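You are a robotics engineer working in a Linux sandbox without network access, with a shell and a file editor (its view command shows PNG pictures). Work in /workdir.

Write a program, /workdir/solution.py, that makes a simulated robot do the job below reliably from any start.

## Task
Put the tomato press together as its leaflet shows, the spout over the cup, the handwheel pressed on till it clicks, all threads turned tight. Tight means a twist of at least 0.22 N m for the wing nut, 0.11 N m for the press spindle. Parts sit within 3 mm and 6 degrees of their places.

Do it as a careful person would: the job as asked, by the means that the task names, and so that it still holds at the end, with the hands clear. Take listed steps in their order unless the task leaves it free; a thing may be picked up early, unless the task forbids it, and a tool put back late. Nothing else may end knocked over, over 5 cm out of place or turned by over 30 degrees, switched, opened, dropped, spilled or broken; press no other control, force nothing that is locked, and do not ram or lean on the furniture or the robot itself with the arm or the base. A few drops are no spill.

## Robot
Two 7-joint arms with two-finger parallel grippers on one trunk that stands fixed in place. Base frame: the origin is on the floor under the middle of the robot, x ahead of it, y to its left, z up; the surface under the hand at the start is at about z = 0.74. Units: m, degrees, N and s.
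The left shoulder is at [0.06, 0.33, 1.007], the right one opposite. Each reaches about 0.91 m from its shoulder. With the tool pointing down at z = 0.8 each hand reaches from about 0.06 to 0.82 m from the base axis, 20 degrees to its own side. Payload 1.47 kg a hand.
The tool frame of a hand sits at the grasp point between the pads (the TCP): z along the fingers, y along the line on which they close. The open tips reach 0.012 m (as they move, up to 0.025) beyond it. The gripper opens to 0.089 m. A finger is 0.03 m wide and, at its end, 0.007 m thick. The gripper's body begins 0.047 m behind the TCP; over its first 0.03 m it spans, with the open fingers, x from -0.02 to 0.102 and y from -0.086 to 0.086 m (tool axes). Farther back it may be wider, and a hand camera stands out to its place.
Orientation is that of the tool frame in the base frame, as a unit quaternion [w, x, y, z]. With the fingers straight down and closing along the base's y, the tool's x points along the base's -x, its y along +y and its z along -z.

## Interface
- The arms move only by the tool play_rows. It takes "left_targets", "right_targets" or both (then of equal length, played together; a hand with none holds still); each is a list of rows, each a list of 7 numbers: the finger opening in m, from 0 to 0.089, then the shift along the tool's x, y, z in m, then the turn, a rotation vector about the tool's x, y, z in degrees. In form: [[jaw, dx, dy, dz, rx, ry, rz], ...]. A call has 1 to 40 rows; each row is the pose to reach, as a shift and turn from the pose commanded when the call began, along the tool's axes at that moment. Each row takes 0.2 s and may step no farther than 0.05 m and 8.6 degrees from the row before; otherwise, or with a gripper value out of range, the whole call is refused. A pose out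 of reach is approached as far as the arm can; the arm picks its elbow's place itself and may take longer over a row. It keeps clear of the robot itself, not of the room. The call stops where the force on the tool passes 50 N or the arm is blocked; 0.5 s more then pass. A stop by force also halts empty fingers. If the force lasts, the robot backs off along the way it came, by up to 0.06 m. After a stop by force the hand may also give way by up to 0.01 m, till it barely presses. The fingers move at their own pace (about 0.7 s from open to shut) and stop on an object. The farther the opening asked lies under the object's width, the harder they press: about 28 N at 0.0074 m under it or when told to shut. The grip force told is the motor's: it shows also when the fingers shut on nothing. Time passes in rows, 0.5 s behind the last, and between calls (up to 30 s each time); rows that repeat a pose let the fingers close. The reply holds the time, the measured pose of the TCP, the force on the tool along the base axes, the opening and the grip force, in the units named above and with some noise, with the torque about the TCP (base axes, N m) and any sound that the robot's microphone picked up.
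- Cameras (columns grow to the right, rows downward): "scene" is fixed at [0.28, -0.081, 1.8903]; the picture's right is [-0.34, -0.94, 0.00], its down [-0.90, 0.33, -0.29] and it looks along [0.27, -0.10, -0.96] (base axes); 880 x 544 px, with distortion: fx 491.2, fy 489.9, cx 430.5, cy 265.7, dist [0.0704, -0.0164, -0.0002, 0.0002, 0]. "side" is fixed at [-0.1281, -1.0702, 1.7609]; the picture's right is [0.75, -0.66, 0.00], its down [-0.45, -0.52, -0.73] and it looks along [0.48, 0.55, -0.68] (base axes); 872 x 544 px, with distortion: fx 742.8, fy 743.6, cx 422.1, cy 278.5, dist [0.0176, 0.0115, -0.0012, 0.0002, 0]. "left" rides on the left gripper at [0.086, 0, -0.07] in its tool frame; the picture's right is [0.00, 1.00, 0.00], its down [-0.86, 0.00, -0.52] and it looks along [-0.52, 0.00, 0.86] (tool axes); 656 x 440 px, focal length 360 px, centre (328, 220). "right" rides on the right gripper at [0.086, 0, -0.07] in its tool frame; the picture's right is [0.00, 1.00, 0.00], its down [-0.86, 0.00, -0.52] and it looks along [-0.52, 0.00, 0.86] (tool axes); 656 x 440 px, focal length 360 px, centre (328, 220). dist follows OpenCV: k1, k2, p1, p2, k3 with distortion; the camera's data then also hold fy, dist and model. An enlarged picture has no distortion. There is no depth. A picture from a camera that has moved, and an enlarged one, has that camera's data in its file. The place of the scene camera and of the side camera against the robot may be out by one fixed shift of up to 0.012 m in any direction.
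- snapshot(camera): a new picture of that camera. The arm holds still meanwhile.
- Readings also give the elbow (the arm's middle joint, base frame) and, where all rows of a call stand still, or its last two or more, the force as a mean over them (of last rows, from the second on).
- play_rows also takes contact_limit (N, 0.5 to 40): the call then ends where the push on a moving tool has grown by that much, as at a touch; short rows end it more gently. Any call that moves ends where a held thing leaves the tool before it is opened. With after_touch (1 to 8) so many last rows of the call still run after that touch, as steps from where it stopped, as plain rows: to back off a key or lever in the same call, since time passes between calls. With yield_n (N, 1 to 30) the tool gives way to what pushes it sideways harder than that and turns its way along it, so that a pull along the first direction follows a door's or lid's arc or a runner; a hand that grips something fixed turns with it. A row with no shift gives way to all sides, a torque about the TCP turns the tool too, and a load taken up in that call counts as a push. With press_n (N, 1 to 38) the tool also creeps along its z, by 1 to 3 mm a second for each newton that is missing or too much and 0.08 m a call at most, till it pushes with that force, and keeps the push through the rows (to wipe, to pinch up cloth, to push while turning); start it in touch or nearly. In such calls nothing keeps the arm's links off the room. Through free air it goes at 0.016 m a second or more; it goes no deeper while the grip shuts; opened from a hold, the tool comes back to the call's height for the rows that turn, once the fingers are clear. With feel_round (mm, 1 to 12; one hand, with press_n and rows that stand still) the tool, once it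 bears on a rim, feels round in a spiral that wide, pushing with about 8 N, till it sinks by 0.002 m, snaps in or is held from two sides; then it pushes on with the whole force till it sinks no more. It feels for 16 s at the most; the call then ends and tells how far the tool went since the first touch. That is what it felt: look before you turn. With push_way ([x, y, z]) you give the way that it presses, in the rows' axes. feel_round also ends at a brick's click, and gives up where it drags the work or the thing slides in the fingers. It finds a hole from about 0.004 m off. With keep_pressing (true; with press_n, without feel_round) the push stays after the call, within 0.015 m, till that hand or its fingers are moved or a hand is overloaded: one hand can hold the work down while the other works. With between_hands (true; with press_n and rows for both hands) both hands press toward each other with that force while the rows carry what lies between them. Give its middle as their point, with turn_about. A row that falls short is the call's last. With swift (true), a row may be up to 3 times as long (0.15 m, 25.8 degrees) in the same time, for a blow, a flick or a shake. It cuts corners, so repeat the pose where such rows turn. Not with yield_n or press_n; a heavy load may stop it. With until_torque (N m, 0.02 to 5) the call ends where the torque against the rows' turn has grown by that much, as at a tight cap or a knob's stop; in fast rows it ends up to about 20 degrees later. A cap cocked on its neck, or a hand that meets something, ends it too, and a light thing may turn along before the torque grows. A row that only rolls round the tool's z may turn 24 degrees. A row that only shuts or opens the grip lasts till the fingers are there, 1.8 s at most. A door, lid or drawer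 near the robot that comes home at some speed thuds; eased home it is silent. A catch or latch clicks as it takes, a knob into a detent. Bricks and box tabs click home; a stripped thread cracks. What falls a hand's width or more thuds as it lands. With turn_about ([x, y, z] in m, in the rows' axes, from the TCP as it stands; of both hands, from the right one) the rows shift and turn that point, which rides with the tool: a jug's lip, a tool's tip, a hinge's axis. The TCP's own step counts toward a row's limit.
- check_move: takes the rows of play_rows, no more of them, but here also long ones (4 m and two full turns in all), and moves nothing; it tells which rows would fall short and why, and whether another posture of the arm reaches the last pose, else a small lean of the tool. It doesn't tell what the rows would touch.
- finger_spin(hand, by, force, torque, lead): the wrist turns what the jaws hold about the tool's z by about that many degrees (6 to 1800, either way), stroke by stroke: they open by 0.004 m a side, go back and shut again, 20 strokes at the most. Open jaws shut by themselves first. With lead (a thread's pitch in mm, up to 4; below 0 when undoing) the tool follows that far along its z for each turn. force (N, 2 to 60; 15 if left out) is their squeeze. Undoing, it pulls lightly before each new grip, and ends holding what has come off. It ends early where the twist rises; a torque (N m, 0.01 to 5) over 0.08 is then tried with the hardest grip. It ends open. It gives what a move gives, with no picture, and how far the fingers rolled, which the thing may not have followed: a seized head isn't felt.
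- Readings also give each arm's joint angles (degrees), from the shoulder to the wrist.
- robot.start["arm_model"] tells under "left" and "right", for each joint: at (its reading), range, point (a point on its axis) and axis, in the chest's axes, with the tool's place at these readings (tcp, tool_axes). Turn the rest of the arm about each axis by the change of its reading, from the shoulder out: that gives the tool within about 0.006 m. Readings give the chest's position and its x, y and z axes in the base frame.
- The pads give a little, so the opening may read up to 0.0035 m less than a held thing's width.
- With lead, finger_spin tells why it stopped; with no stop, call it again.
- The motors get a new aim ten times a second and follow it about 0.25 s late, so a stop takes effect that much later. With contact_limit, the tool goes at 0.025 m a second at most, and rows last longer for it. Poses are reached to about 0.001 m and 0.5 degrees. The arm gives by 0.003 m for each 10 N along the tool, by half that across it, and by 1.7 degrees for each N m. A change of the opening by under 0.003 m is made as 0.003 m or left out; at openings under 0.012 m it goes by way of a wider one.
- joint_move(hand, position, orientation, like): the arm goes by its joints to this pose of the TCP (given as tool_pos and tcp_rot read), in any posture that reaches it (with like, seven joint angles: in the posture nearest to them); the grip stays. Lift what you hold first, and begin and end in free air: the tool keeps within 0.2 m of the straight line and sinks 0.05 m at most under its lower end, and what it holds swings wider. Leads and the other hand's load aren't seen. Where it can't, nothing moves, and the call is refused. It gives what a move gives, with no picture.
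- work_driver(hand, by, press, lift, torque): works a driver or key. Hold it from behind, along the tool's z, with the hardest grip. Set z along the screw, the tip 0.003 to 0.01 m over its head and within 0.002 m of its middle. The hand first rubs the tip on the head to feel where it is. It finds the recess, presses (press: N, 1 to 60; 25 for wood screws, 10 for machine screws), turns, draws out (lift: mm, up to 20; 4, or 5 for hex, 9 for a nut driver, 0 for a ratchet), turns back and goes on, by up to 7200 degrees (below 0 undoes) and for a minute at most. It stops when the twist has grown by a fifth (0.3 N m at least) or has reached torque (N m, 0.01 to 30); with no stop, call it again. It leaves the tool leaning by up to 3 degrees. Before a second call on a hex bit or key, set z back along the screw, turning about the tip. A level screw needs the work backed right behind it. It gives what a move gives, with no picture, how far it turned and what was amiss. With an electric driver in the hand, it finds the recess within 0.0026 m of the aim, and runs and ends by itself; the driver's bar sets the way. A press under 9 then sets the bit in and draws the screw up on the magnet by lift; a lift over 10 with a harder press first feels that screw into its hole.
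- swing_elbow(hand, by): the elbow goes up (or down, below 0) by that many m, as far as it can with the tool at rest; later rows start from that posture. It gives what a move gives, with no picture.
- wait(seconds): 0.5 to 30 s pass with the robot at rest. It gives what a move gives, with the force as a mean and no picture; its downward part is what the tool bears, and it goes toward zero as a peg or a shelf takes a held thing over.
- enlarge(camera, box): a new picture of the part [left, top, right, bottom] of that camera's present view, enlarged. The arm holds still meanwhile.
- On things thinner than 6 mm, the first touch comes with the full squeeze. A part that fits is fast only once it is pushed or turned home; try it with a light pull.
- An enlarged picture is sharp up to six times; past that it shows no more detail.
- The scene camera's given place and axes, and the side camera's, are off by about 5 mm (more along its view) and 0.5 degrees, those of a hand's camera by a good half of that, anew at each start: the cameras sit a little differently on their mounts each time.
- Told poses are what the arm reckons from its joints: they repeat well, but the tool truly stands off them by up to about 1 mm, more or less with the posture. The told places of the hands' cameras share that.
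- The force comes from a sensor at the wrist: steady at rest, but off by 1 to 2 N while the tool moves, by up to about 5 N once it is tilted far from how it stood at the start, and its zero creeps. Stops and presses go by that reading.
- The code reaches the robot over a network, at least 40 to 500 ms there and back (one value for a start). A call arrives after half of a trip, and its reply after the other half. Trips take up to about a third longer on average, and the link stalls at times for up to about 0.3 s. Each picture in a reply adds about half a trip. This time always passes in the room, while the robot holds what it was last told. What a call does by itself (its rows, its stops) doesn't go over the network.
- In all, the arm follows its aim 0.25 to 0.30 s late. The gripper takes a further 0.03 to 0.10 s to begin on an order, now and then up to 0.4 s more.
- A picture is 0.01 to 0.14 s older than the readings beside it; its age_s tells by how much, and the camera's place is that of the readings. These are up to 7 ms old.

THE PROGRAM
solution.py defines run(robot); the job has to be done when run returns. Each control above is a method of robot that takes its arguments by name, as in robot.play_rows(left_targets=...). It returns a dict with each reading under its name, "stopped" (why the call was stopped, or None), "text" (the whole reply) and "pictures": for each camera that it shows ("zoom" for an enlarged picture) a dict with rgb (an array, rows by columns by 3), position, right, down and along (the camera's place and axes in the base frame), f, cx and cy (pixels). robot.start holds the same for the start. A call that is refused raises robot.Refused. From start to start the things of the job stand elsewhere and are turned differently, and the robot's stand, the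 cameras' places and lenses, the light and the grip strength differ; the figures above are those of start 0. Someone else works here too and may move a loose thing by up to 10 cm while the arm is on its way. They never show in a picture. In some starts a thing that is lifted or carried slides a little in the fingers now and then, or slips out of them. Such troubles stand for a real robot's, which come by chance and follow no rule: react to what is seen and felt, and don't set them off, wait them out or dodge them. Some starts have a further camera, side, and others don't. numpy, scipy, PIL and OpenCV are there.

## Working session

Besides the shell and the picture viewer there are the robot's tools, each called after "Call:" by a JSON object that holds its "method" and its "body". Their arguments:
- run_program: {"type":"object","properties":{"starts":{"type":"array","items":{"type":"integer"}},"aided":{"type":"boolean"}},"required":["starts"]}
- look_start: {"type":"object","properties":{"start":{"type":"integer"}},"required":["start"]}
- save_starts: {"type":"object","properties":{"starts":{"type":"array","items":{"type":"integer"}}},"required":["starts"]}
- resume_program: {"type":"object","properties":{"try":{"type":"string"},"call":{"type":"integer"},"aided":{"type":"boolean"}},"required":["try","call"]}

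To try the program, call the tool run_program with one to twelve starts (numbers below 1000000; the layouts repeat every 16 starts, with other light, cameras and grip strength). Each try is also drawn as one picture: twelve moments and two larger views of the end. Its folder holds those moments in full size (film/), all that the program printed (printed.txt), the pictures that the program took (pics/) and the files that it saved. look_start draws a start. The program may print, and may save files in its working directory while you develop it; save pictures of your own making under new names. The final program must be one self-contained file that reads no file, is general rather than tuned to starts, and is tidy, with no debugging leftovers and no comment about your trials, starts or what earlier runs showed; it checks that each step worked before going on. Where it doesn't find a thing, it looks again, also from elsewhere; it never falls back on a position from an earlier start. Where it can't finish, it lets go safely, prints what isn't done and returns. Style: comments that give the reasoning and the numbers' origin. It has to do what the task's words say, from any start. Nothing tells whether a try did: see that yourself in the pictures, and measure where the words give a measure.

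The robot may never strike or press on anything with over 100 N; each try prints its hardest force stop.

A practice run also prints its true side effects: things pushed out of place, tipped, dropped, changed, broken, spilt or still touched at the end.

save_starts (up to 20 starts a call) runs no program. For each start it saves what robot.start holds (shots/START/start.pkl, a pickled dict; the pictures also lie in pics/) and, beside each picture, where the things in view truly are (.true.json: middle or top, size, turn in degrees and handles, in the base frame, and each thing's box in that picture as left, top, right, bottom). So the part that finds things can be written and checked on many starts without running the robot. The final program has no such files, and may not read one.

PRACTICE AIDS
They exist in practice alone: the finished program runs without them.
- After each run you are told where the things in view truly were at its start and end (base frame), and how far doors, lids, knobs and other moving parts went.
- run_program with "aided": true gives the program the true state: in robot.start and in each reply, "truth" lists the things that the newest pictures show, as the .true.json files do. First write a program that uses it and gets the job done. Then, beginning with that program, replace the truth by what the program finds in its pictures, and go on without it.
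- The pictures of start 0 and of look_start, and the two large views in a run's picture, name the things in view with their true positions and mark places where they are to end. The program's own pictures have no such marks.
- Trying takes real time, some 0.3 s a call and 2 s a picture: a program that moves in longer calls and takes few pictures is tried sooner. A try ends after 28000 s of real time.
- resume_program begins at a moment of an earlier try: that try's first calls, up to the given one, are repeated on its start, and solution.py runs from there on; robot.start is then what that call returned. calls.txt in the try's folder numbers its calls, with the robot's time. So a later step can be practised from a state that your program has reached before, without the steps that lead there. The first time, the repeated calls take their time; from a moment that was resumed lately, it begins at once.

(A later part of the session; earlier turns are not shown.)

Call:
{"method": "run_program", "body": {"starts": [142,141,143,144,145,146,147,148,156,158]}}

```text
start 142: the program ran to its end; ended at 2905 s after 1183 calls; force stops 0; side effects: none; picture: runs/043_start142/film.png
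truly, at the start (base frame, m): juice cup middle [0.425, 0.226, 0.77], turned -174.0 degrees; seed sieve middle [0.464, 0.104, 0.75], turned 114.0 degrees; juice pan middle [0.69, 0.499, 0.751], turned 64.0 degrees; drain tray middle [0.442, 0.378, 0.749], turned 167.0 degrees; press basket middle [0.574, -0.08, 0.776], turned -96.0 degrees; pressing plate middle [0.829, -0.099, 0.781], turned 176.0 degrees; thrust pad middle [0.482, -0.106, 0.749], turned 104.0 degrees; spacer tube middle [0.628, -0.184, 0.814], turned -86.0 degrees; washer middle [0.558, -0.189, 0.772], turned -86.0 degrees; spacer tube middle [0.685, -0.18, 0.814], turned -86.0 degrees; washer middle [0.562, -0.243, 0.772], turned -86.0 degrees; crossbeam middle [0.789, 0.173, 0.748], turned -88.0 degrees; wing nut middle [0.758, -0.343, 0.751], turned -169.0 degrees; wing nut middle [0.658, -0.32, 0.751], turned -98.0 degrees; press spindle middle [0.588, -0.375, 0.753], turned -98.0 degrees; handwheel middle [0.819, -0.226, 0.754], turned 158.0 degrees
truly, at the end (base frame, m): juice cup middle [0.565, 0.115, 0.782], turned 167.0 degrees; seed sieve middle [0.565, 0.115, 0.806], turned 116.0 degrees; juice pan middle [0.658, 0.116, 0.831], turned -90.0 degrees; drain tray middle [0.669, 0.116, 0.833], turned 99.0 degrees; press basket middle [0.669, 0.115, 0.864], turned -70.0 degrees; pressing plate middle [0.67, 0.115, 0.869], turned -166.0 degrees; thrust pad middle [0.67, 0.115, 0.913], turned 140.0 degrees; spacer tube middle [0.669, 0.021, 0.876], turned -77.0 degrees; washer middle [0.67, 0.208, 0.945], turned -101.0 degrees; spacer tube middle [0.67, 0.209, 0.876], turned -38.0 degrees; washer middle [0.669, 0.021, 0.945], turned -62.0 degrees; crossbeam middle [0.67, 0.115, 0.936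], turned -90.0 degrees; wing nut middle [0.67, 0.021, 0.957], turned -117.0 degrees; wing nut middle [0.67, 0.209, 0.957], turned -160.0 degrees; press spindle middle [0.67, 0.115, 0.957], turned -115.0 degrees; handwheel middle [0.67, 0.115, 0.992], turned 143.0 degrees

start 141: the program ran to its end; ended at 2196 s after 1104 calls; force stops 0; side effects: none; picture: runs/043_start141/film.png
truly, at the start (base frame, m): juice cup middle [0.454, 0.195, 0.77], turned -117.0 degrees; seed sieve middle [0.555, 0.228, 0.75], turned -40.0 degrees; juice pan middle [0.733, 0.314, 0.751], turned -89.0 degrees; drain tray middle [0.515, 0.416, 0.749], turned 141.0 degrees; press basket middle [0.41, 0.037, 0.776], turned 10.0 degrees; pressing plate middle [0.919, -0.176, 0.781], turned 18.0 degrees; thrust pad middle [0.814, -0.267, 0.749], turned -107.0 degrees; spacer tube middle [0.64, -0.303, 0.814], turned -83.0 degrees; washer middle [0.57, -0.311, 0.772], turned -83.0 degrees; spacer tube middle [0.696, -0.296, 0.814], turned -83.0 degrees; washer middle [0.577, -0.364, 0.772], turned -83.0 degrees; crossbeam middle [0.802, 0.03, 0.748], turned -94.0 degrees; wing nut middle [0.545, -0.472, 0.751], turned 152.0 degrees; wing nut middle [0.647, -0.446, 0.751], turned -52.0 degrees; press spindle middle [0.681, -0.21, 0.753], turned -98.0 degrees; handwheel middle [0.466, -0.195, 0.754], turned -157.0 degrees
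truly, at the end (base frame, m): juice cup middle [0.564, 0.015, 0.782], turned -133.0 degrees; seed sieve middle [0.564, 0.015, 0.806], turned -71.0 degrees; juice pan middle [0.657, 0.014, 0.831], turned -90.0 degrees; drain tray middle [0.669, 0.015, 0.833], turned 108.0 degrees; press basket middle [0.669, 0.014, 0.864], turned 13.0 degrees; pressing plate middle [0.67, 0.015, 0.869], turned -2.0 degrees; thrust pad middle [0.67, 0.015, 0.913], turned -61.0 degrees; spacer tube middle [0.669, -0.078, 0.876], turned -76.0 degrees; washer middle [0.67, 0.109, 0.945], turned -76.0 degrees; spacer tube middle [0.67, 0.11, 0.876], turned -11.0 degrees; washer middle [0.669, -0.079, 0.945], turned -70.0 degrees; crossbeam middle [0.669, 0.015, 0.936], turned -90.0 degrees; wing nut middle [0.67, -0.079, 0.957], turned -126.0 degrees; wing nut middle [0.67, 0.109, 0.957], turned 46.0 degrees; press spindle middle [0.669, 0.015, 0.957], turned 79.0 degrees; handwheel middle [0.669, 0.015, 0.992], turned -139.0 degrees

start 143: the program ran to its end; ended at 1544 s after 767 calls; force stops 0; side effects: none; picture: runs/043_start143/film.png
truly, at the start (base frame, m): juice cup middle [0.479, 0.06, 0.77], turned -95.0 degrees; seed sieve middle [0.449, 0.173, 0.75], turned 52.0 degrees; juice pan middle [0.693, 0.173, 0.751], turned -96.0 degrees; drain tray middle [0.616, 0.37, 0.749], turned -2.0 degrees; press basket middle [0.414, -0.163, 0.776], turned -166.0 degrees; pressing plate middle [0.631, -0.308, 0.781], turned -2.0 degrees; thrust pad middle [0.742, -0.459, 0.749], turned 67.0 degrees; spacer tube middle [0.625, -0.425, 0.814], turned -95.0 degrees; washer middle [0.555, -0.42, 0.772], turned -95.0 degrees; spacer tube middle [0.682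, -0.43, 0.814], turned -95.0 degrees; washer middle [0.55, -0.473, 0.772], turned -95.0 degrees; crossbeam middle [0.787, -0.117, 0.748], turned -99.0 degrees; wing nut middle [0.731, -0.352, 0.751], turned -11.0 degrees; wing nut middle [0.916, -0.26, 0.751], turned 7.0 degrees; press spindle middle [0.699, -0.576, 0.753], turned -39.0 degrees; handwheel middle [0.902, -0.367, 0.754], turned -16.0 degrees
truly, at the end (base frame, m): juice cup middle [0.564, -0.085, 0.782], turned -111.0 degrees; seed sieve middle [0.564, -0.085, 0.806], turned 50.0 degrees; juice pan middle [0.658, -0.086, 0.831], turned -90.0 degrees; drain tray middle [0.671, -0.085, 0.833], turned -46.0 degrees; press basket middle [0.67, -0.085, 0.864], turned -174.0 degrees; pressing plate middle [0.67, -0.085, 0.869], turned 11.0 degrees; thrust pad middle [0.67, -0.085, 0.913], turned 101.0 degrees; spacer tube middle [0.67, 0.01, 0.876], turned -80.0 degrees; washer middle [0.555, -0.42, 0.772], turned -95.0 degrees; spacer tube middle [0.669, -0.179, 0.876], turned -61.0 degrees; washer middle [0.55, -0.473, 0.772], turned -95.0 degrees; crossbeam middle [0.776, -0.235, 0.748], turned -84.0 degrees; wing nut middle [0.714, -0.26, 0.751], turned -10.0 degrees; wing nut middle [0.916, -0.26, 0.751], turned 7.0 degrees; press spindle middle [0.699, -0.576, 0.753], turned -39.0 degrees; handwheel middle [0.902, -0.367, 0.754], turned -16.0 degrees

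start 144: the program ran to its end; ended at 2616 s after 1214 calls; force stops 0; side effects: none; picture: runs/043_start144/film.png
truly, at the start (base frame, m): juice cup middle [0.377, -0.172, 0.77], turned -100.0 degrees; seed sieve middle [0.334, -0.008, 0.75], turned 148.0 degrees; juice pan middle [0.668, 0.022, 0.751], turned -88.0 degrees; drain tray middle [0.533, 0.236, 0.749], turned 77.0 degrees; press basket middle [0.52, -0.435, 0.776], turned -90.0 degrees; pressing plate middle [0.637, -0.429, 0.781], turned -88.0 degrees; thrust pad middle [0.423, -0.369, 0.749], turned -40.0 degrees; spacer tube middle [0.56, -0.547, 0.814], turned -90.0 degrees; washer middle [0.49, -0.547, 0.772], turned -90.0 degrees; spacer tube middle [0.617, -0.547, 0.814], turned -90.0 degrees; washer middle [0.49, -0.601, 0.772], turned -90.0 degrees; crossbeam middle [0.731, -0.235, 0.748], turned -86.0 degrees; wing nut middle [0.901, -0.425, 0.751], turned 175.0 degrees; wing nut middle [0.865, -0.475, 0.751], turned 166.0 degrees; press spindle middle [0.512, -0.721, 0.753], turned -140.0 degrees; handwheel middle [0.759, -0.463, 0.754], turned -101.0 degrees
truly, at the end (base frame, m): juice cup middle [0.515, -0.234, 0.782], turned -114.0 degrees; seed sieve middle [0.515, -0.234, 0.806], turned 115.0 degrees; juice pan middle [0.609, -0.234, 0.831], turned -90.0 degrees; drain tray middle [0.621, -0.234, 0.833], turned -16.0 degrees; press basket middle [0.62, -0.235, 0.864], turned -49.0 degrees; pressing plate middle [0.621, -0.235, 0.869], turned -63.0 degrees; thrust pad middle [0.621, -0.235, 0.913], turned -33.0 degrees; spacer tube middle [0.62, -0.328, 0.876], turned -72.0 degrees; washer middle [0.62, -0.141, 0.945], turned -70.0 degrees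; spacer tube middle [0.621, -0.141, 0.876], turned -59.0 degrees; washer middle [0.62, -0.329, 0.945], turned -88.0 degrees; crossbeam middle [0.62, -0.235, 0.936], turned -90.0 degrees; wing nut middle [0.62, -0.141, 0.957], turned -131.0 degrees; wing nut middle [0.62, -0.329, 0.957], turned -115.0 degrees; press spindle middle [0.62, -0.235, 0.957], turned 127.0 degrees; handwheel middle [0.62, -0.235, 0.992], turned -77.0 degrees

start 145: the program ran to its end; ended at 3196 s after 1520 calls; force stops 0; side effects: none; picture: runs/043_start145/film.png
truly, at the start (base frame, m): juice cup middle [0.408, 0.094, 0.77], turned -50.0 degrees; seed sieve middle [0.513, 0.343, 0.75], turned -124.0 degrees; juice pan middle [0.669, 0.264, 0.751], turned -89.0 degrees; drain tray middle [0.709, 0.49, 0.749], turned 25.0 degrees; press basket middle [0.564, -0.186, 0.776], turned 10.0 degrees; pressing plate middle [0.697, -0.19, 0.781], turned -80.0 degrees; thrust pad middle [0.712, -0.423, 0.749], turned -118.0 degrees; spacer tube middle [0.662, -0.294, 0.814], turned -93.0 degrees; washer middle [0.592, -0.291, 0.772], turned -93.0 degrees; spacer tube middle [0.719, -0.298, 0.814], turned -93.0 degrees; washer middle [0.589, -0.345, 0.772], turned -93.0 degrees; crossbeam middle [0.759, 0.005, 0.748], turned 91.0 degrees; wing nut middle [0.444, -0.26, 0.751], turned 19.0 degrees; wing nut middle [0.912, -0.193, 0.751], turned -151.0 degrees; press spindle middle [0.583, -0.455, 0.753], turned -79.0 degrees; handwheel middle [0.814, -0.199, 0.754], turned -91.0 degrees
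truly, at the end (base frame, m): juice cup middle [0.564, 0.014, 0.782], turned -47.0 degrees; seed sieve middle [0.564, 0.014, 0.806], turned 167.0 degrees; juice pan middle [0.656, 0.016, 0.831], turned -90.0 degrees; drain tray middle [0.67, 0.016, 0.833], turned 35.0 degrees; press basket middle [0.669, 0.014, 0.864], turned 51.0 degrees; pressing plate middle [0.67, 0.015, 0.869], turned -59.0 degrees; thrust pad middle [0.67, 0.014, 0.913], turned 41.0 degrees; spacer tube middle [0.671, 0.109, 0.876], turned -23.0 degrees; washer middle [0.67, 0.109, 0.945], turned -43.0 degrees; spacer tube middle [0.669, -0.079, 0.876], turned -75.0 degrees; washer middle [0.669, -0.079, 0.945], turned -83.0 degrees; crossbeam middle [0.67, 0.015, 0.936], turned 90.0 degrees; wing nut middle [0.67, -0.079, 0.957], turned -127.0 degrees; wing nut middle [0.67, 0.109, 0.957], turned -159.0 degrees; press spindle middle [0.67, 0.015, 0.957], turned 176.0 degrees; handwheel middle [0.67, 0.015, 0.992], turned -69.0 degrees

start 146: the program ran to its end; ended at 2561 s after 1174 calls; force stops 0; side effects: none; picture: runs/043_start146/film.png
truly, at the start (base frame, m): juice cup middle [0.384, -0.234, 0.77], turned -32.0 degrees; seed sieve middle [0.456, 0.059, 0.75], turned -142.0 degrees; juice pan middle [0.609, 0.04, 0.751], turned -86.0 degrees; drain tray middle [0.477, 0.261, 0.749], turned 94.0 degrees; press basket middle [0.526, -0.433, 0.776], turned -90.0 degrees; pressing plate middle [0.643, -0.435, 0.781], turned -89.0 degrees; thrust pad middle [0.407, -0.506, 0.749], turned 10.0 degrees; spacer tube middle [0.608, -0.558, 0.814], turned -80.0 degrees; washer middle [0.539, -0.57, 0.772], turned -80.0 degrees; spacer tube middle [0.665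, -0.548, 0.814], turned -80.0 degrees; washer middle [0.549, -0.623, 0.772], turned -80.0 degrees; crossbeam middle [0.745, -0.281, 0.748], turned -94.0 degrees; wing nut middle [0.769, -0.457, 0.751], turned 72.0 degrees; wing nut middle [0.416, -0.597, 0.751], turned 177.0 degrees; press spindle middle [0.362, -0.334, 0.753], turned 104.0 degrees; handwheel middle [0.905, -0.503, 0.754], turned 139.0 degrees
truly, at the end (base frame, m): juice cup middle [0.514, -0.235, 0.782], turned -27.0 degrees; seed sieve middle [0.514, -0.235, 0.806], turned -167.0 degrees; juice pan middle [0.608, -0.235, 0.831], turned -90.0 degrees; drain tray middle [0.62, -0.235, 0.833], turned -63.0 degrees; press basket middle [0.62, -0.235, 0.864], turned -48.0 degrees; pressing plate middle [0.62, -0.236, 0.869], turned -62.0 degrees; thrust pad middle [0.619, -0.236, 0.913], turned 16.0 degrees; spacer tube middle [0.619, -0.33, 0.876], turned -59.0 degrees; washer middle [0.62, -0.142, 0.945], turned -67.0 degrees; spacer tube middle [0.621, -0.142, 0.876], turned -39.0 degrees; washer middle [0.62, -0.329, 0.945], turned -94.0 degrees; crossbeam middle [0.619, -0.236, 0.936], turned -90.0 degrees; wing nut middle [0.62, -0.141, 0.957], turned 50.0 degrees; wing nut middle [0.619, -0.329, 0.957], turned -162.0 degrees; press spindle middle [0.619, -0.236, 0.957], turned -138.0 degrees; handwheel middle [0.619, -0.236, 0.992], turned 138.0 degrees

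start 147: the program ran to its end; ended at 2397 s after 1225 calls; force stops 0; side effects: none; picture: runs/043_start147/film.png
truly, at the start (base frame, m): juice cup middle [0.449, -0.041, 0.77], turned -151.0 degrees; seed sieve middle [0.472, 0.054, 0.75], turned -93.0 degrees; juice pan middle [0.713, 0.177, 0.751], turned -89.0 degrees; drain tray middle [0.651, 0.387, 0.749], turned -57.0 degrees; press basket middle [0.423, -0.273, 0.776], turned -168.0 degrees; pressing plate middle [0.778, -0.296, 0.781], turned -88.0 degrees; thrust pad middle [0.608, -0.351, 0.749], turned 37.0 degrees; spacer tube middle [0.628, -0.406, 0.814], turned -92.0 degrees; washer middle [0.558, -0.404, 0.772], turned -92.0 degrees; spacer tube middle [0.685, -0.407, 0.814], turned -92.0 degrees; washer middle [0.556, -0.458, 0.772], turned -92.0 degrees; crossbeam middle [0.791, -0.067, 0.748], turned -85.0 degrees; wing nut middle [0.665, -0.292, 0.751], turned 105.0 degrees; wing nut middle [0.653, -0.567, 0.751], turned -116.0 degrees; press spindle middle [0.786, -0.481, 0.753], turned -160.0 degrees; handwheel middle [0.86, -0.435, 0.754], turned 21.0 degrees
truly, at the end (base frame, m): juice cup middle [0.564, -0.084, 0.782], turned -154.0 degrees; seed sieve middle [0.564, -0.084, 0.806], turned -106.0 degrees; juice pan middle [0.657, -0.085, 0.831], turned -90.0 degrees; drain tray middle [0.67, -0.084, 0.833], turned -33.0 degrees; press basket middle [0.669, -0.085, 0.864], turned -155.0 degrees; pressing plate middle [0.669, -0.085, 0.869], turned -78.0 degrees; thrust pad middle [0.669, -0.084, 0.913], turned -17.0 degrees; spacer tube middle [0.67, 0.009, 0.876], turned 43.0 degrees; washer middle [0.67, 0.009, 0.945], turned -57.0 degrees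; spacer tube middle [0.669, -0.179, 0.876], turned -71.0 degrees; washer middle [0.669, -0.179, 0.945], turned -67.0 degrees; crossbeam middle [0.669, -0.085, 0.936], turned -90.0 degrees; wing nut middle [0.67, 0.009, 0.957], turned -114.0 degrees; wing nut middle [0.669, -0.179, 0.957], turned -129.0 degrees; press spindle middle [0.669, -0.085, 0.957], turned -75.0 degrees; handwheel middle [0.669, -0.085, 0.992], turned 46.0 degrees

start 148: the program ran to its end; ended at 2299 s after 1118 calls; force stops 0; side effects: none; picture: runs/043_start148/film.png
truly, at the start (base frame, m): juice cup middle [0.423, -0.065, 0.77], turned 63.0 degrees; seed sieve middle [0.363, 0.069, 0.75], turned -51.0 degrees; juice pan middle [0.648, 0.053, 0.751], turned -81.0 degrees; drain tray middle [0.623, 0.253, 0.749], turned -174.0 degrees; press basket middle [0.369, -0.255, 0.776], turned -165.0 degrees; pressing plate middle [0.669, -0.42, 0.781], turned -93.0 degrees; thrust pad middle [0.547, -0.448, 0.749], turned 166.0 degrees; spacer tube middle [0.606, -0.531, 0.814], turned -91.0 degrees; washer middle [0.536, -0.53, 0.772], turned -91.0 degrees; spacer tube middle [0.663, -0.532, 0.814], turned -91.0 degrees; washer middle [0.535, -0.584, 0.772], turned -91.0 degrees; crossbeam middle [0.73, -0.24, 0.748], turned -102.0 degrees; wing nut middle [0.311, -0.558, 0.751], turned 59.0 degrees; wing nut middle [0.755, -0.503, 0.751], turned 21.0 degrees; press spindle middle [0.359, -0.493, 0.753], turned 149.0 degrees; handwheel middle [0.899, -0.367, 0.754], turned 125.0 degrees
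truly, at the end (base frame, m): juice cup middle [0.513, -0.236, 0.782], turned 36.0 degrees; seed sieve middle [0.513, -0.236, 0.806], turned -117.0 degrees; juice pan middle [0.607, -0.235, 0.831], turned -90.0 degrees; drain tray middle [0.619, -0.236, 0.833], turned 63.0 degrees; press basket middle [0.619, -0.235, 0.864], turned -154.0 degrees; pressing plate middle [0.62, -0.235, 0.869], turned -68.0 degrees; thrust pad middle [0.62, -0.235, 0.913], turned -162.0 degrees; spacer tube middle [0.619, -0.142, 0.876], turned -56.0 degrees; washer middle [0.62, -0.141, 0.945], turned -92.0 degrees; spacer tube middle [0.62, -0.329, 0.876], turned -72.0 degrees; washer middle [0.62, -0.33, 0.945], turned -77.0 degrees; crossbeam middle [0.621, -0.235, 0.936], turned 90.0 degrees; wing nut middle [0.62, -0.329, 0.957], turned -147.0 degrees; wing nut middle [0.62, -0.141, 0.957], turned 51.0 degrees; press spindle middle [0.621, -0.235, 0.957], turned -162.0 degrees; handwheel middle [0.621, -0.235, 0.992], turned 84.0 degrees

start 156: the program ran to its end; ended at 2664 s after 1197 calls; force stops 0; side effects: none; picture: runs/043_start156/film.png
truly, at the start (base frame, m): juice cup middle [0.448, 0.254, 0.77], turned -74.0 degrees; seed sieve middle [0.493, 0.364, 0.75], turned -4.0 degrees; juice pan middle [0.71, 0.369, 0.751], turned -89.0 degrees; drain tray middle [0.524, 0.546, 0.749], turned -16.0 degrees; press basket middle [0.57, -0.085, 0.776], turned -90.0 degrees; pressing plate middle [0.707, -0.083, 0.781], turned -85.0 degrees; thrust pad middle [0.572, -0.294, 0.751], turned -58.0 degrees; spacer tube middle [0.622, -0.219, 0.814], turned -113.0 degrees; washer middle [0.557, -0.192, 0.772], turned -113.0 degrees; spacer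 tube middle [0.674, -0.242, 0.814], turned -113.0 degrees; washer middle [0.536, -0.241, 0.772], turned -113.0 degrees; crossbeam middle [0.794, 0.055, 0.748], turned -90.0 degrees; wing nut middle [0.758, -0.227, 0.751], turned 151.0 degrees; wing nut middle [0.794, -0.302, 0.751], turned 145.0 degrees; press spindle middle [0.475, -0.009, 0.753], turned 37.0 degrees; handwheel middle [0.86, -0.182, 0.754], turned -169.0 degrees
truly, at the end (base frame, m): juice cup middle [0.564, 0.114, 0.782], turned -91.0 degrees; seed sieve middle [0.563, 0.114, 0.806], turned -3.0 degrees; juice pan middle [0.658, 0.114, 0.831], turned -90.0 degrees; drain tray middle [0.672, 0.114, 0.833], turned -6.0 degrees; press basket middle [0.672, 0.113, 0.864], turned -73.0 degrees; pressing plate middle [0.671, 0.115, 0.869], turned -70.0 degrees; thrust pad middle [0.671, 0.115, 0.913], turned 42.0 degrees; spacer tube middle [0.67, 0.209, 0.876], turned -86.0 degrees; washer middle [0.67, 0.209, 0.945], turned -98.0 degrees; spacer tube middle [0.67, 0.021, 0.876], turned -98.0 degrees; washer middle [0.669, 0.021, 0.945], turned -58.0 degrees; crossbeam middle [0.67, 0.114, 0.936], turned -90.0 degrees; wing nut middle [0.67, 0.209, 0.957], turned -159.0 degrees; wing nut middle [0.67, 0.021, 0.957], turned -120.0 degrees; press spindle middle [0.67, 0.114, 0.957], turned -92.0 degrees; handwheel middle [0.67, 0.114, 0.992], turned -155.0 degrees

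start 158: the program ran to its end; ended at 3602 s after 1506 calls; force stops 0; side effects: none; picture: runs/043_start158/film.png
truly, at the start (base frame, m): juice cup middle [0.425, 0.226, 0.77], turned -174.0 degrees; seed sieve middle [0.464, 0.104, 0.75], turned 114.0 degrees; juice pan middle [0.69, 0.499, 0.751], turned 64.0 degrees; drain tray middle [0.442, 0.378, 0.749], turned 167.0 degrees; press basket middle [0.574, -0.08, 0.776], turned -96.0 degrees; pressing plate middle [0.829, -0.099, 0.781], turned 176.0 degrees; thrust pad middle [0.482, -0.106, 0.749], turned 104.0 degrees; spacer tube middle [0.628, -0.184, 0.814], turned -86.0 degrees; washer middle [0.558, -0.189, 0.772], turned -86.0 degrees; spacer tube middle [0.685, -0.18, 0.814], turned -86.0 degrees; washer middle [0.562, -0.243, 0.772], turned -86.0 degrees; crossbeam middle [0.789, 0.173, 0.748], turned -88.0 degrees; wing nut middle [0.758, -0.343, 0.751], turned -169.0 degrees; wing nut middle [0.658, -0.32, 0.751], turned -98.0 degrees; press spindle middle [0.588, -0.375, 0.753], turned -98.0 degrees; handwheel middle [0.819, -0.226, 0.754], turned 158.0 degrees
truly, at the end (base frame, m): juice cup middle [0.565, 0.115, 0.782], turned 180.0 degrees; seed sieve middle [0.565, 0.115, 0.806], turned 150.0 degrees; juice pan middle [0.658, 0.114, 0.831], turned -90.0 degrees; drain tray middle [0.671, 0.115, 0.833], turned -161.0 degrees; press basket middle [0.671, 0.115, 0.864], turned -96.0 degrees; pressing plate middle [0.671, 0.115, 0.869], turned -172.0 degrees; thrust pad middle [0.67, 0.114, 0.913], turned 141.0 degrees; spacer tube middle [0.671, 0.021, 0.876], turned -74.0 degrees; washer middle [0.67, 0.209, 0.945], turned -101.0 degrees; spacer tube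 middle [0.67, 0.21, 0.876], turned 21.0 degrees; washer middle [0.671, 0.021, 0.945], turned -61.0 degrees; crossbeam middle [0.67, 0.116, 0.936], turned -90.0 degrees; wing nut middle [0.67, 0.021, 0.957], turned -120.0 degrees; wing nut middle [0.67, 0.209, 0.957], turned -160.0 degrees; press spindle middle [0.67, 0.116, 0.957], turned -128.0 degrees; handwheel middle [0.67, 0.116, 0.992], turned -175.0 degrees
```

```bash
cd /workdir; for d in runs/043_start*; do echo "== $d"; grep -E "TROUBLE|FORCESTOP|Giving|EXC" $d/log.txt | cut -c1-170; done; echo; awk '/STATE 9 /{f=1} f' runs/043_start143/log.txt | grep -v -E 'travel|start [0-9]+ share|unwind' | cut -c1-230 | head -90
```

```text
== runs/043_start141
== runs/043_start142
== runs/043_start143
[317] TROUBLE the part slipped out of the right hand
[539] TROUBLE the tube has slid too far in the fingers to be carried
[638] TROUBLE neither hand finds a way to take the crossbeam
[663] TROUBLE neither hand finds a way to take the crossbeam
[688] TROUBLE neither hand finds a way to take the crossbeam
[715] TROUBLE neither hand finds a way to take the crossbeam
[740] TROUBLE neither hand finds a way to take the crossbeam
[765] TROUBLE neither hand finds a way to take the crossbeam
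Giving up: 6 tries have failed. Not done: crossbeam, washer, washer, wing nut, wing nut, spindle, handwheel.
== runs/043_start144
[215] TROUBLE the part slipped out of the right hand
== runs/043_start145
[384] TROUBLE the part slipped out of the right hand
[1011] TROUBLE the part slipped out of the right hand
[1078] TROUBLE the part slipped out of the right hand
[1446] TROUBLE the part slipped out of the right hand
== runs/043_start146
[354] TROUBLE the part slipped out of the right hand
[572] TROUBLE the part slipped out of the right hand
== runs/043_start147
[439] TROUBLE the part slipped out of the right hand
== runs/043_start148
== runs/043_start156
== runs/043_start158
[210] TROUBLE the part slipped out of the left hand
[511] TROUBLE the part slipped out of the left hand
[1290] TROUBLE the part slipped out of the right hand
[1369] TROUBLE the handwheel stops 4 mm over its seat
[1422] TROUBLE the part slipped out of the right hand

[602] STATE 9 call 602 t 1095/1196 cpu 84 real 1073 MB 330
[612]     crossbeam score 0.94 at [118. -32.  16.] lean 0
[612]     crossbeam score 0.47 at [132.  62.  16.] lean 0
[612]     crossbeam score 0.42 at [124.  10.  16.] lean 0
[612]     crossbeam score 0.42 at [112. -68.  16.] lean 0
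[612]   seen crossbeam share 0.76 moved by [-0.4  0.4 -0. ] lean 0.0 foot [117.1 -31.9   0. ]
[612]  plan crossbeam right cost 2.3 tilt 5/5 at [ -2. -95.  29.] goal [ 105. -151.    0.] lean 0
[616]   low look share 0.88 shift [-0.1  0.5 -0. ]
[617]   elbow 28 -> 28.42 [ -2.2  61.9  25.3  53.6 -26.7  64.1 -60.8] [  9.67  59.27   0.89  54.54  -2.93  61.16 -70.  ]
[625]   gripped 32.8 G 22.8 (want 32) miss [-0.4 -0.  -0.2] force [ 0.8 -0.3 -0.2]
[638]   seen crossbeam share 0.88 moved by [ 1.   0.3 -0. ] lean 0.0 foot [ 106.1 -150.3   -0. ]
[638] TROUBLE neither hand finds a way to take the crossbeam
[638] STATE t638 call 638 t 1095/1275 cpu 93 real 1130 MB 330
Trouble: neither hand finds a way to take the crossbeam.
[653]   base share 0.44 at [-0.  -0.4  0. ] yaw 0.31
[663]   seen crossbeam share 0.86 moved by [-0.1  0.   0. ] lean 0.0 foot [ 106.1 -150.3    0. ]
[663] TROUBLE neither hand finds a way to take the crossbeam
[663] STATE t663 call 663 t 1286/1327 cpu 97 real 1163 MB 330
Trouble: neither hand finds a way to take the crossbeam.
[678]   base share 0.43 at [ 0.  -0.4  0. ] yaw 0.34
[688]   seen crossbeam share 0.89 moved by [-0.  -0.1 -0. ] lean 0.0 foot [ 106.  -150.5   -0. ]
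[688] TROUBLE neither hand finds a way to take the crossbeam
[688] STATE t688 call 688 t 1337/1378 cpu 100 real 1195 MB 330
Trouble: neither hand finds a way to take the crossbeam.
[703]   base share 0.43 at [-0.1 -0.5  0. ] yaw 0.36
[715]   seen crossbeam share 0.89 moved by [-0.   0.3  0. ] lean 0.0 foot [ 106.  -150.2   -0. ]
[715] TROUBLE neither hand finds a way to take the crossbeam
[715] STATE t715 call 715 t 1388/1429 cpu 105 real 1230 MB 330
Trouble: neither hand finds a way to take the crossbeam.
[730]   base share 0.37 at [-0.1 -0.3  0. ] yaw 0.34
[740]   seen crossbeam share 0.88 moved by [ 0.1 -0.2  0. ] lean 0.0 foot [ 106.1 -150.4    0. ]
[740] TROUBLE neither hand finds a way to take the crossbeam
[740] STATE t740 call 740 t 1440/1481 cpu 109 real 1267 MB 330
Trouble: neither hand finds a way to take the crossbeam.
[755]   base share 0.41 at [ 0.  -0.4  0. ] yaw 0.29
[765]   seen crossbeam share 0.89 moved by [ 0.   0.1 -0. ] lean 0.0 foot [ 106.1 -150.3    0. ]
[765] TROUBLE neither hand finds a way to take the crossbeam
[765] STATE t765 call 765 t 1492/1533 cpu 113 real 1302 MB 330
Trouble: neither hand finds a way to take the crossbeam.
Giving up: 6 tries have failed. Not done: crossbeam, washer, washer, wing nut, wing nut, spindle, handwheel.
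[767] END real 1308.26 cpu 113.21
```

View /workdir/runs/043_start143/film.png

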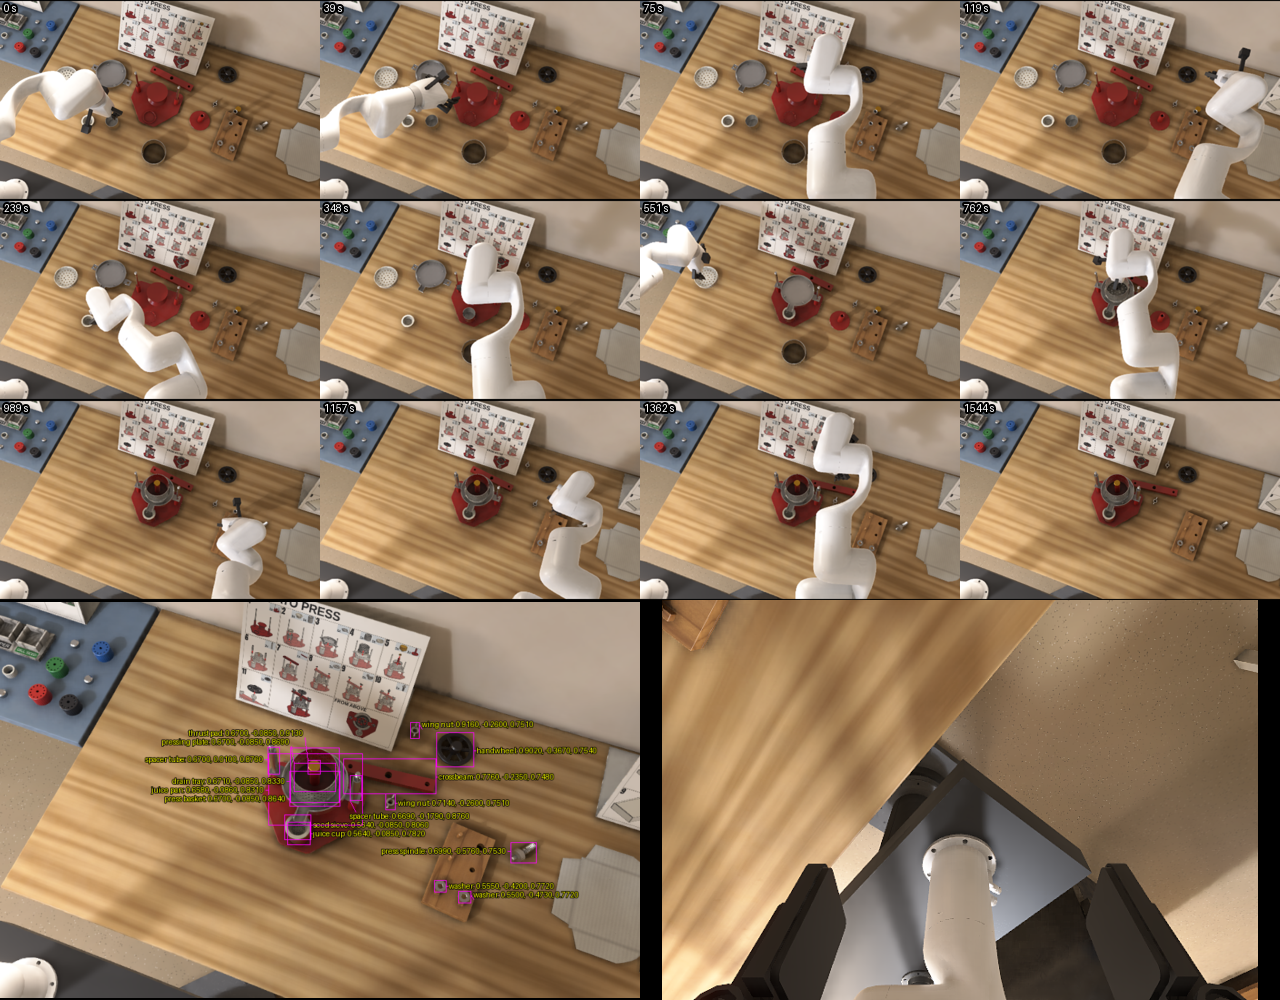

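```bash
cd /workdir; wc -l src/*; cat src/e_plan.py
```

```text
     9 src/0_head.py
    91 src/a_math.py
    97 src/b_arm.py
   207 src/c_vision.py
   260 src/d_parts.py
   218 src/e_plan.py
   316 src/f_hand.py
   334 src/g_find.py
   465 src/h_job.py
  1997 total
# ---------------------------------------------------------------------------------------------
# Planning. Once the base is found, the world frame is its frame: x away from the robot, y along
# the line of the rods.
# ---------------------------------------------------------------------------------------------
WORK_AREA = (-40, -50), np.array([420, 640])   # middle and half sizes of the bench, as far as the hands reach
LIFT = 35.0      # this much higher, the fingers are clear of the part in any grip
RELEASE = 5.0    # the jaws open by this much to let go
FIRST_TURN = 15  # a threaded part has to be turned at least this far either way of its goal before it is let go
MOST_TILT = 63   # of the fingers; any flatter, and the wrist would come down on the table
EASY = 6.0       # a plan of this cost, from tilt, stretch and tight room, is good enough not to look for a detour
# The wall behind the table, and room for whatever the neighbours keep on either side.
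SURROUNDINGS = [block((390, 600), (-2000, 2000), (0, 1500)), block((-200, 400), (600, 2000), (0, 130)),
                block((130, 400), (-2000, -610), (0, 330))]
ROOM = [block((-460, 400), (-2000, 590), (-100, 0)), *SURROUNDINGS]


class Obstacles:
    def __init__(self, parts, solids=()):
        solids = [*solids, *((part.pose @ solid[0], *solid[1:]) for part in parts for solid in part.kind.solids)]
        frames, self.half, self.radius, self.bore = (np.array(column, float) for column in zip(*solids))
        self.frames = inv(frames)

    def clearance(self, balls):
        """The least distance between any of the balls (x, y, z, radius) and any solid."""
        local = self.frames[:, :3, :3] @ balls[:, :3].T + self.frames[:, :3, 3:]
        x, y, z = (abs(local) - self.half[..., None]).transpose(1, 0, 2)

        def combined(a, b):
            return np.hypot(np.maximum(a, 0), np.maximum(b, 0)) + np.minimum(np.maximum(a, b), 0)

        across = np.maximum(combined(x, y) - self.radius[:, None], self.bore[:, None] - np.hypot(x, y))
        return (combined(across, z) - balls[:, 3]).min()


@dataclass
class Move:
    cost: float
    hand: 'Hand'
    grip: Grip
    start: np.ndarray         # the part's pose when taken and when put down, each turned about
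    goal: np.ndarray = None   # its own axis the way that suits the hand
    drag: tuple = None        # length and turn, if the part is slid rather than carried
    aside: bool = False       # it only goes to another place on the table


def alike(kind, frame):
    """All the poses in which the part is the same as at `frame`, in steps of 15 degrees for round ones."""
    ends = [frame, frame @ pose(2 * kind.middle, (0, 180, 0))] if kind is TUBE else [frame]
    return np.array([end @ upright(yaw=yaw) for end in ends for yaw in range(0, 360, kind.repeat or 15)])


def turned_rests(kind, rest, step=None):
    """The rest pose at all yaws that differ; by default in steps that move the part's far points by 3 mm."""
    span = 360 if 3 < lean_of(rest) < 177 else kind.repeat or 1
    return [upright(yaw=yaw) @ rest for yaw in np.arange(0, span, step or min(10, np.degrees(3 / kind.radius)))]


def holdable(grip, frames, opening):
    """Those poses of a part in which the fingers point down, more or less, and stay 1 mm off the table."""
    balls, rows = gripper_balls(opening, tip_length(grip.width)), frames[:, 2] @ grip.tool
    lowest = (rows[:, :3] @ balls[:, :3].T - balls[:, 3]).min(1) + rows[:, 3]
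    return frames[(rows[:, 2] < -np.cos(np.radians(MOST_TILT))) & (lowest > 1)]


def easiest(hand, grip, frames, openings, hover, others, budget, spin=0):
    """Of the poses `frames` of a part, the one where the hand holds it most easily, has room for its jaws at
    each of `openings` and can also turn it by `spin` either way: (cost, pose) or None."""
    ranked = []
    for frame in holdable(grip, frames, max(openings)):
        tools = [frame @ grip.tool, *(frame @ upright(yaw=angle) @ grip.tool for angle in (spin, -spin) if spin)]
        slack = min(hand.reach_left(raised(tool, height)) for tool in tools for height in (0, hover))
        twist = max(abs(hand.twist(tool)) for tool in tools)
        if slack > 2 and twist < 150:
            cost = 4 * (1 + tools[0][2, 2]) + max(0, 1 - slack / 25) ** 2 + (twist / 200) ** 2
            ranked.append((cost + EASY * hand.mishaps_at(tools[0]), frame, tools))
    gripper, best = np.vstack([gripper_balls(opening, tip_length(grip.width)) for opening in openings]), None
    for cost, frame, tools in sorted(ranked, key=lambda entry: entry[0]):
        if cost >= budget:
            break
        balls = np.vstack([placed_balls(tool, gripper) for tool in tools])
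        postures = [hand.posture(tool) for tool in tools] if others.clearance(balls) > 0.5 else [None]
        if any(joints is None for joints in postures):
            continue
        arm_room = min(others.clearance(hand.arm_balls(joints)) for joints in postures)
        # Where the sixth joint nears 0 the wrist's axes line up, and small moves wind them up.
        cost += 2 * max(0, 1 - arm_room / 30) ** 2 + 2 * max(0, 1 - min(joints[5] for joints in postures) / 25)
        if arm_room > 10 and cost < budget:
            # The way in and out is straight up, and the pan and the beam overhang what lies beside the press.
            room = others.clearance(np.vstack([balls + (0, 0, height, 0) for height in range(0, 130, 10)]))
            cost += 2 * max(0, 1 - room / 8) ** 2
            if room > 0.5 and cost < budget:
                best, budget = (cost, frame), cost
    return best


def ways_to_take(hands, part, grips, obstacles):
    """The easiest moves without a goal for each grip and hand, the easiest first."""
    kind, moves = part.kind, []
    starts = alike(kind, part.pose)
    itself = Obstacles([Part(kind, np.eye(4))])   # known to a few tenths of a mm, like the table
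    grips = [grip for grip in grips if len(holdable(grip, starts, grip.gap)) and itself.clearance(grip.balls()) > 0.7]
    for grip, hand in itertools.product(sorted(grips, key=lambda grip: grip.cost), hands):
        # Ways far worse than the best can still be the only ones that suit the goal, but there is a limit.
        budget = min([move.cost + 8 for move in moves] + [20]) - grip.cost
        take = easiest(hand, grip, starts, (grip.gap, grip.width), LIFT, obstacles, budget)
        if take:
            moves.append(Move(grip.cost + take[0], hand, grip, take[1]))
    return sorted(moves, key=lambda move: move.cost)


def completed(takes, kind, goals, hover, obstacles, spin=0):
    """The easiest of `takes` that can also lower the part from `hover` above one of `goals`, or None."""
    best, goals = None, np.vstack([alike(kind, goal) for goal in goals])
    for take in takes:
        budget = (best.cost if best else 25) - take.cost
        put = budget > 0 and easiest(take.hand, take.grip, goals, [take.grip.width + RELEASE], hover, obstacles, budget, spin)
        if put:
            best = Move(take.cost + put[0], take.hand, take.grip, take.start, put[1])
    return best


def plan_move(hands, part, goals, hover, others):
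    """The easiest way for one hand to take the part and mount it, or None."""
    obstacles, grips = Obstacles(others, SURROUNDINGS), [grip for grip in part.kind.grips if grip.final]
    spin = FIRST_TURN if part.kind in (NUT, SPINDLE) else 0
    return completed(ways_to_take(hands, part, grips, obstacles), part.kind, goals, hover, obstacles, spin)


def free_spots(kind, rest, obstacles):
    """Places on the table between the robot and the press for a part lying like this: (cost, pose), the best first."""
    spots = []
    for x, y, frame in itertools.product(range(-290, -60, 30), range(-450, 451, 30), turned_rests(kind, rest, 45)):
        spot = shifted(frame, (x, y, 0))
        room = obstacles.clearance(placed_balls(spot, kind.outline) * (1, 1, 0, 1) + (0, 0, 5, 0))
        if room > 15:
            spots.append((max(0, 60 - room) / 20 + np.hypot(x + 220, y) / 200, spot))
    return sorted(spots, key=lambda entry: entry[0])


def loose_grips(part):
    """Grips at any tilt along those of the part's waists that lie within 12 degrees of level."""
    grips = []
    for place, width in part.kind.waists:
        place = part.pose @ place
        if abs(place[2, 1]) < 0.2:
            places = [inv(part.pose) @ upright(*place[:3, 3], heading(place[:3, 1]) + side) for side in (90, -90)]
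            grips += pinches(places, width, width + 14, (8.5, 6, 4), (-45, -30, -15, 0, 15, 30, 45, 55, 62), -1, 1.0)
    return grips


def plan_stopover(hands, part, goals, hover, others, twice=True):
    """A move to a free spot of the table that brings the part nearer to being mounted, or None.

    It serves to change hands, to trade a cramped or far-reaching grip for a proper one, or to stand a
    fallen part up. Where that fails, it lays the part so that a second such move can do it."""
    kind, obstacles = part.kind, Obstacles(others, SURROUNDINGS)
    takes, fallen = ways_to_take(hands, part, kind.grips + loose_grips(part), obstacles), lean_of(part.pose)
    for second in (False, True)[:1 + twice] if takes else ():
        for lean in [lean for lean in kind.rests if not second or lean > 45]:
            best, rest = None, kind.lying(lean)
            # If the fingers touch down before the part does, it may drop by a few mm.
            fitting = [take for take in takes if len(holdable(take.grip, alike(kind, raised(rest, 6)), take.grip.gap))]
            for cost, spot in free_spots(kind, rest, obstacles)[:60 if twice and not second else 16] if fitting else ():
                there = completed(fitting, kind, [raised(spot, 6)], LIFT, obstacles)
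                if not there:
                    continue
                plan = functools.partial(plan_stopover, twice=False) if second else plan_move
                onward = plan(hands, Part(kind, spot), goals, hover, others)
                if onward or lean < fallen - 35 and not second:
                    there.cost += cost + (onward.cost if onward else EASY)
                    there.goal, there.aside = raised(there.goal, -6), True
                    best = there if best is None or there.cost < best.cost else best
                if best and (second or best.cost < takes[0].cost + cost + EASY + 5 * (fallen > 45)):
                    break
            if best:
                return best
    return None


def trailing(take, length, turn):
    """The beam's poses as its gripped end is drawn `length` mm, `turn` degrees off its axis, and it swings in behind."""
    end = take.start @ upright(0, take.grip.tool[1, 3])
    way = upright(yaw=turn)[:3, :3] @ unit(end[:3, 3] - take.start[:3, 3])
    return [shifted(end @ upright(yaw=turn * share), way * length * share) @ inv(end) @ take.start
            for share in np.linspace(0, 1, int(length / 15))[1:]]


def plan_drag(hands, part, goals, hover, others):
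    """A way to slide the beam out of a gap, to where a hand can take it by its middle, or None."""
    obstacles = Obstacles(others, SURROUNDINGS)
    takes = ways_to_take(hands, part, BEAM_DRAGS, obstacles)
    # The best grip at either end for either hand: the others would meet the same things on the way.
    takes = {(take.hand, round(take.start[1, 1] * np.sign(take.grip.tool[1, 3]))): take for take in takes[::-1]}.values()
    best = None
    for take, turn, length in itertools.product(takes, (0, 15, -15, 30, -30, 45, -45), (120, 170, 240, 320)):
        hand, grip, cost = take.hand, take.grip, take.cost + length / 300
        path = trailing(take, length, turn)
        balls = np.vstack([BEAM.outline, grip.balls()])
        if best and cost > best.cost or min(hand.reach_left(frame @ grip.tool) for frame in path) < 2:
            continue
        room = min(obstacles.clearance(placed_balls(frame, balls)) - min(5, k) for k, frame in enumerate(path))
        joints = [hand.posture(frame @ grip.tool) for frame in path[::2]] if room > 0 else [None]
        if all(q is not None and obstacles.clearance(hand.arm_balls(q)) > 15 for q in joints):
            onward = plan_move(hands, Part(BEAM, path[-1]), goals, hover, others)
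            if onward and (best is None or cost + onward.cost < best.cost):
                best = Move(cost + onward.cost, hand, grip, take.start, path[-1], (length, turn), True)
    return best


def plan_next(hands, part, goals, hover, others):
    """The next move with this part: straight to its place, or aside first if that is easier. None if there is neither."""
    moves = []
    for planner in (plan_move, plan_drag, plan_stopover) if part.kind is BEAM else (plan_move, plan_stopover):
        if all(move.cost > EASY and not move.aside for move in moves):
            moves += filter(None, [planner(hands, part, goals, hover, others)])
    return min(moves, key=lambda move: move.cost + 2 * move.aside, default=None)
```

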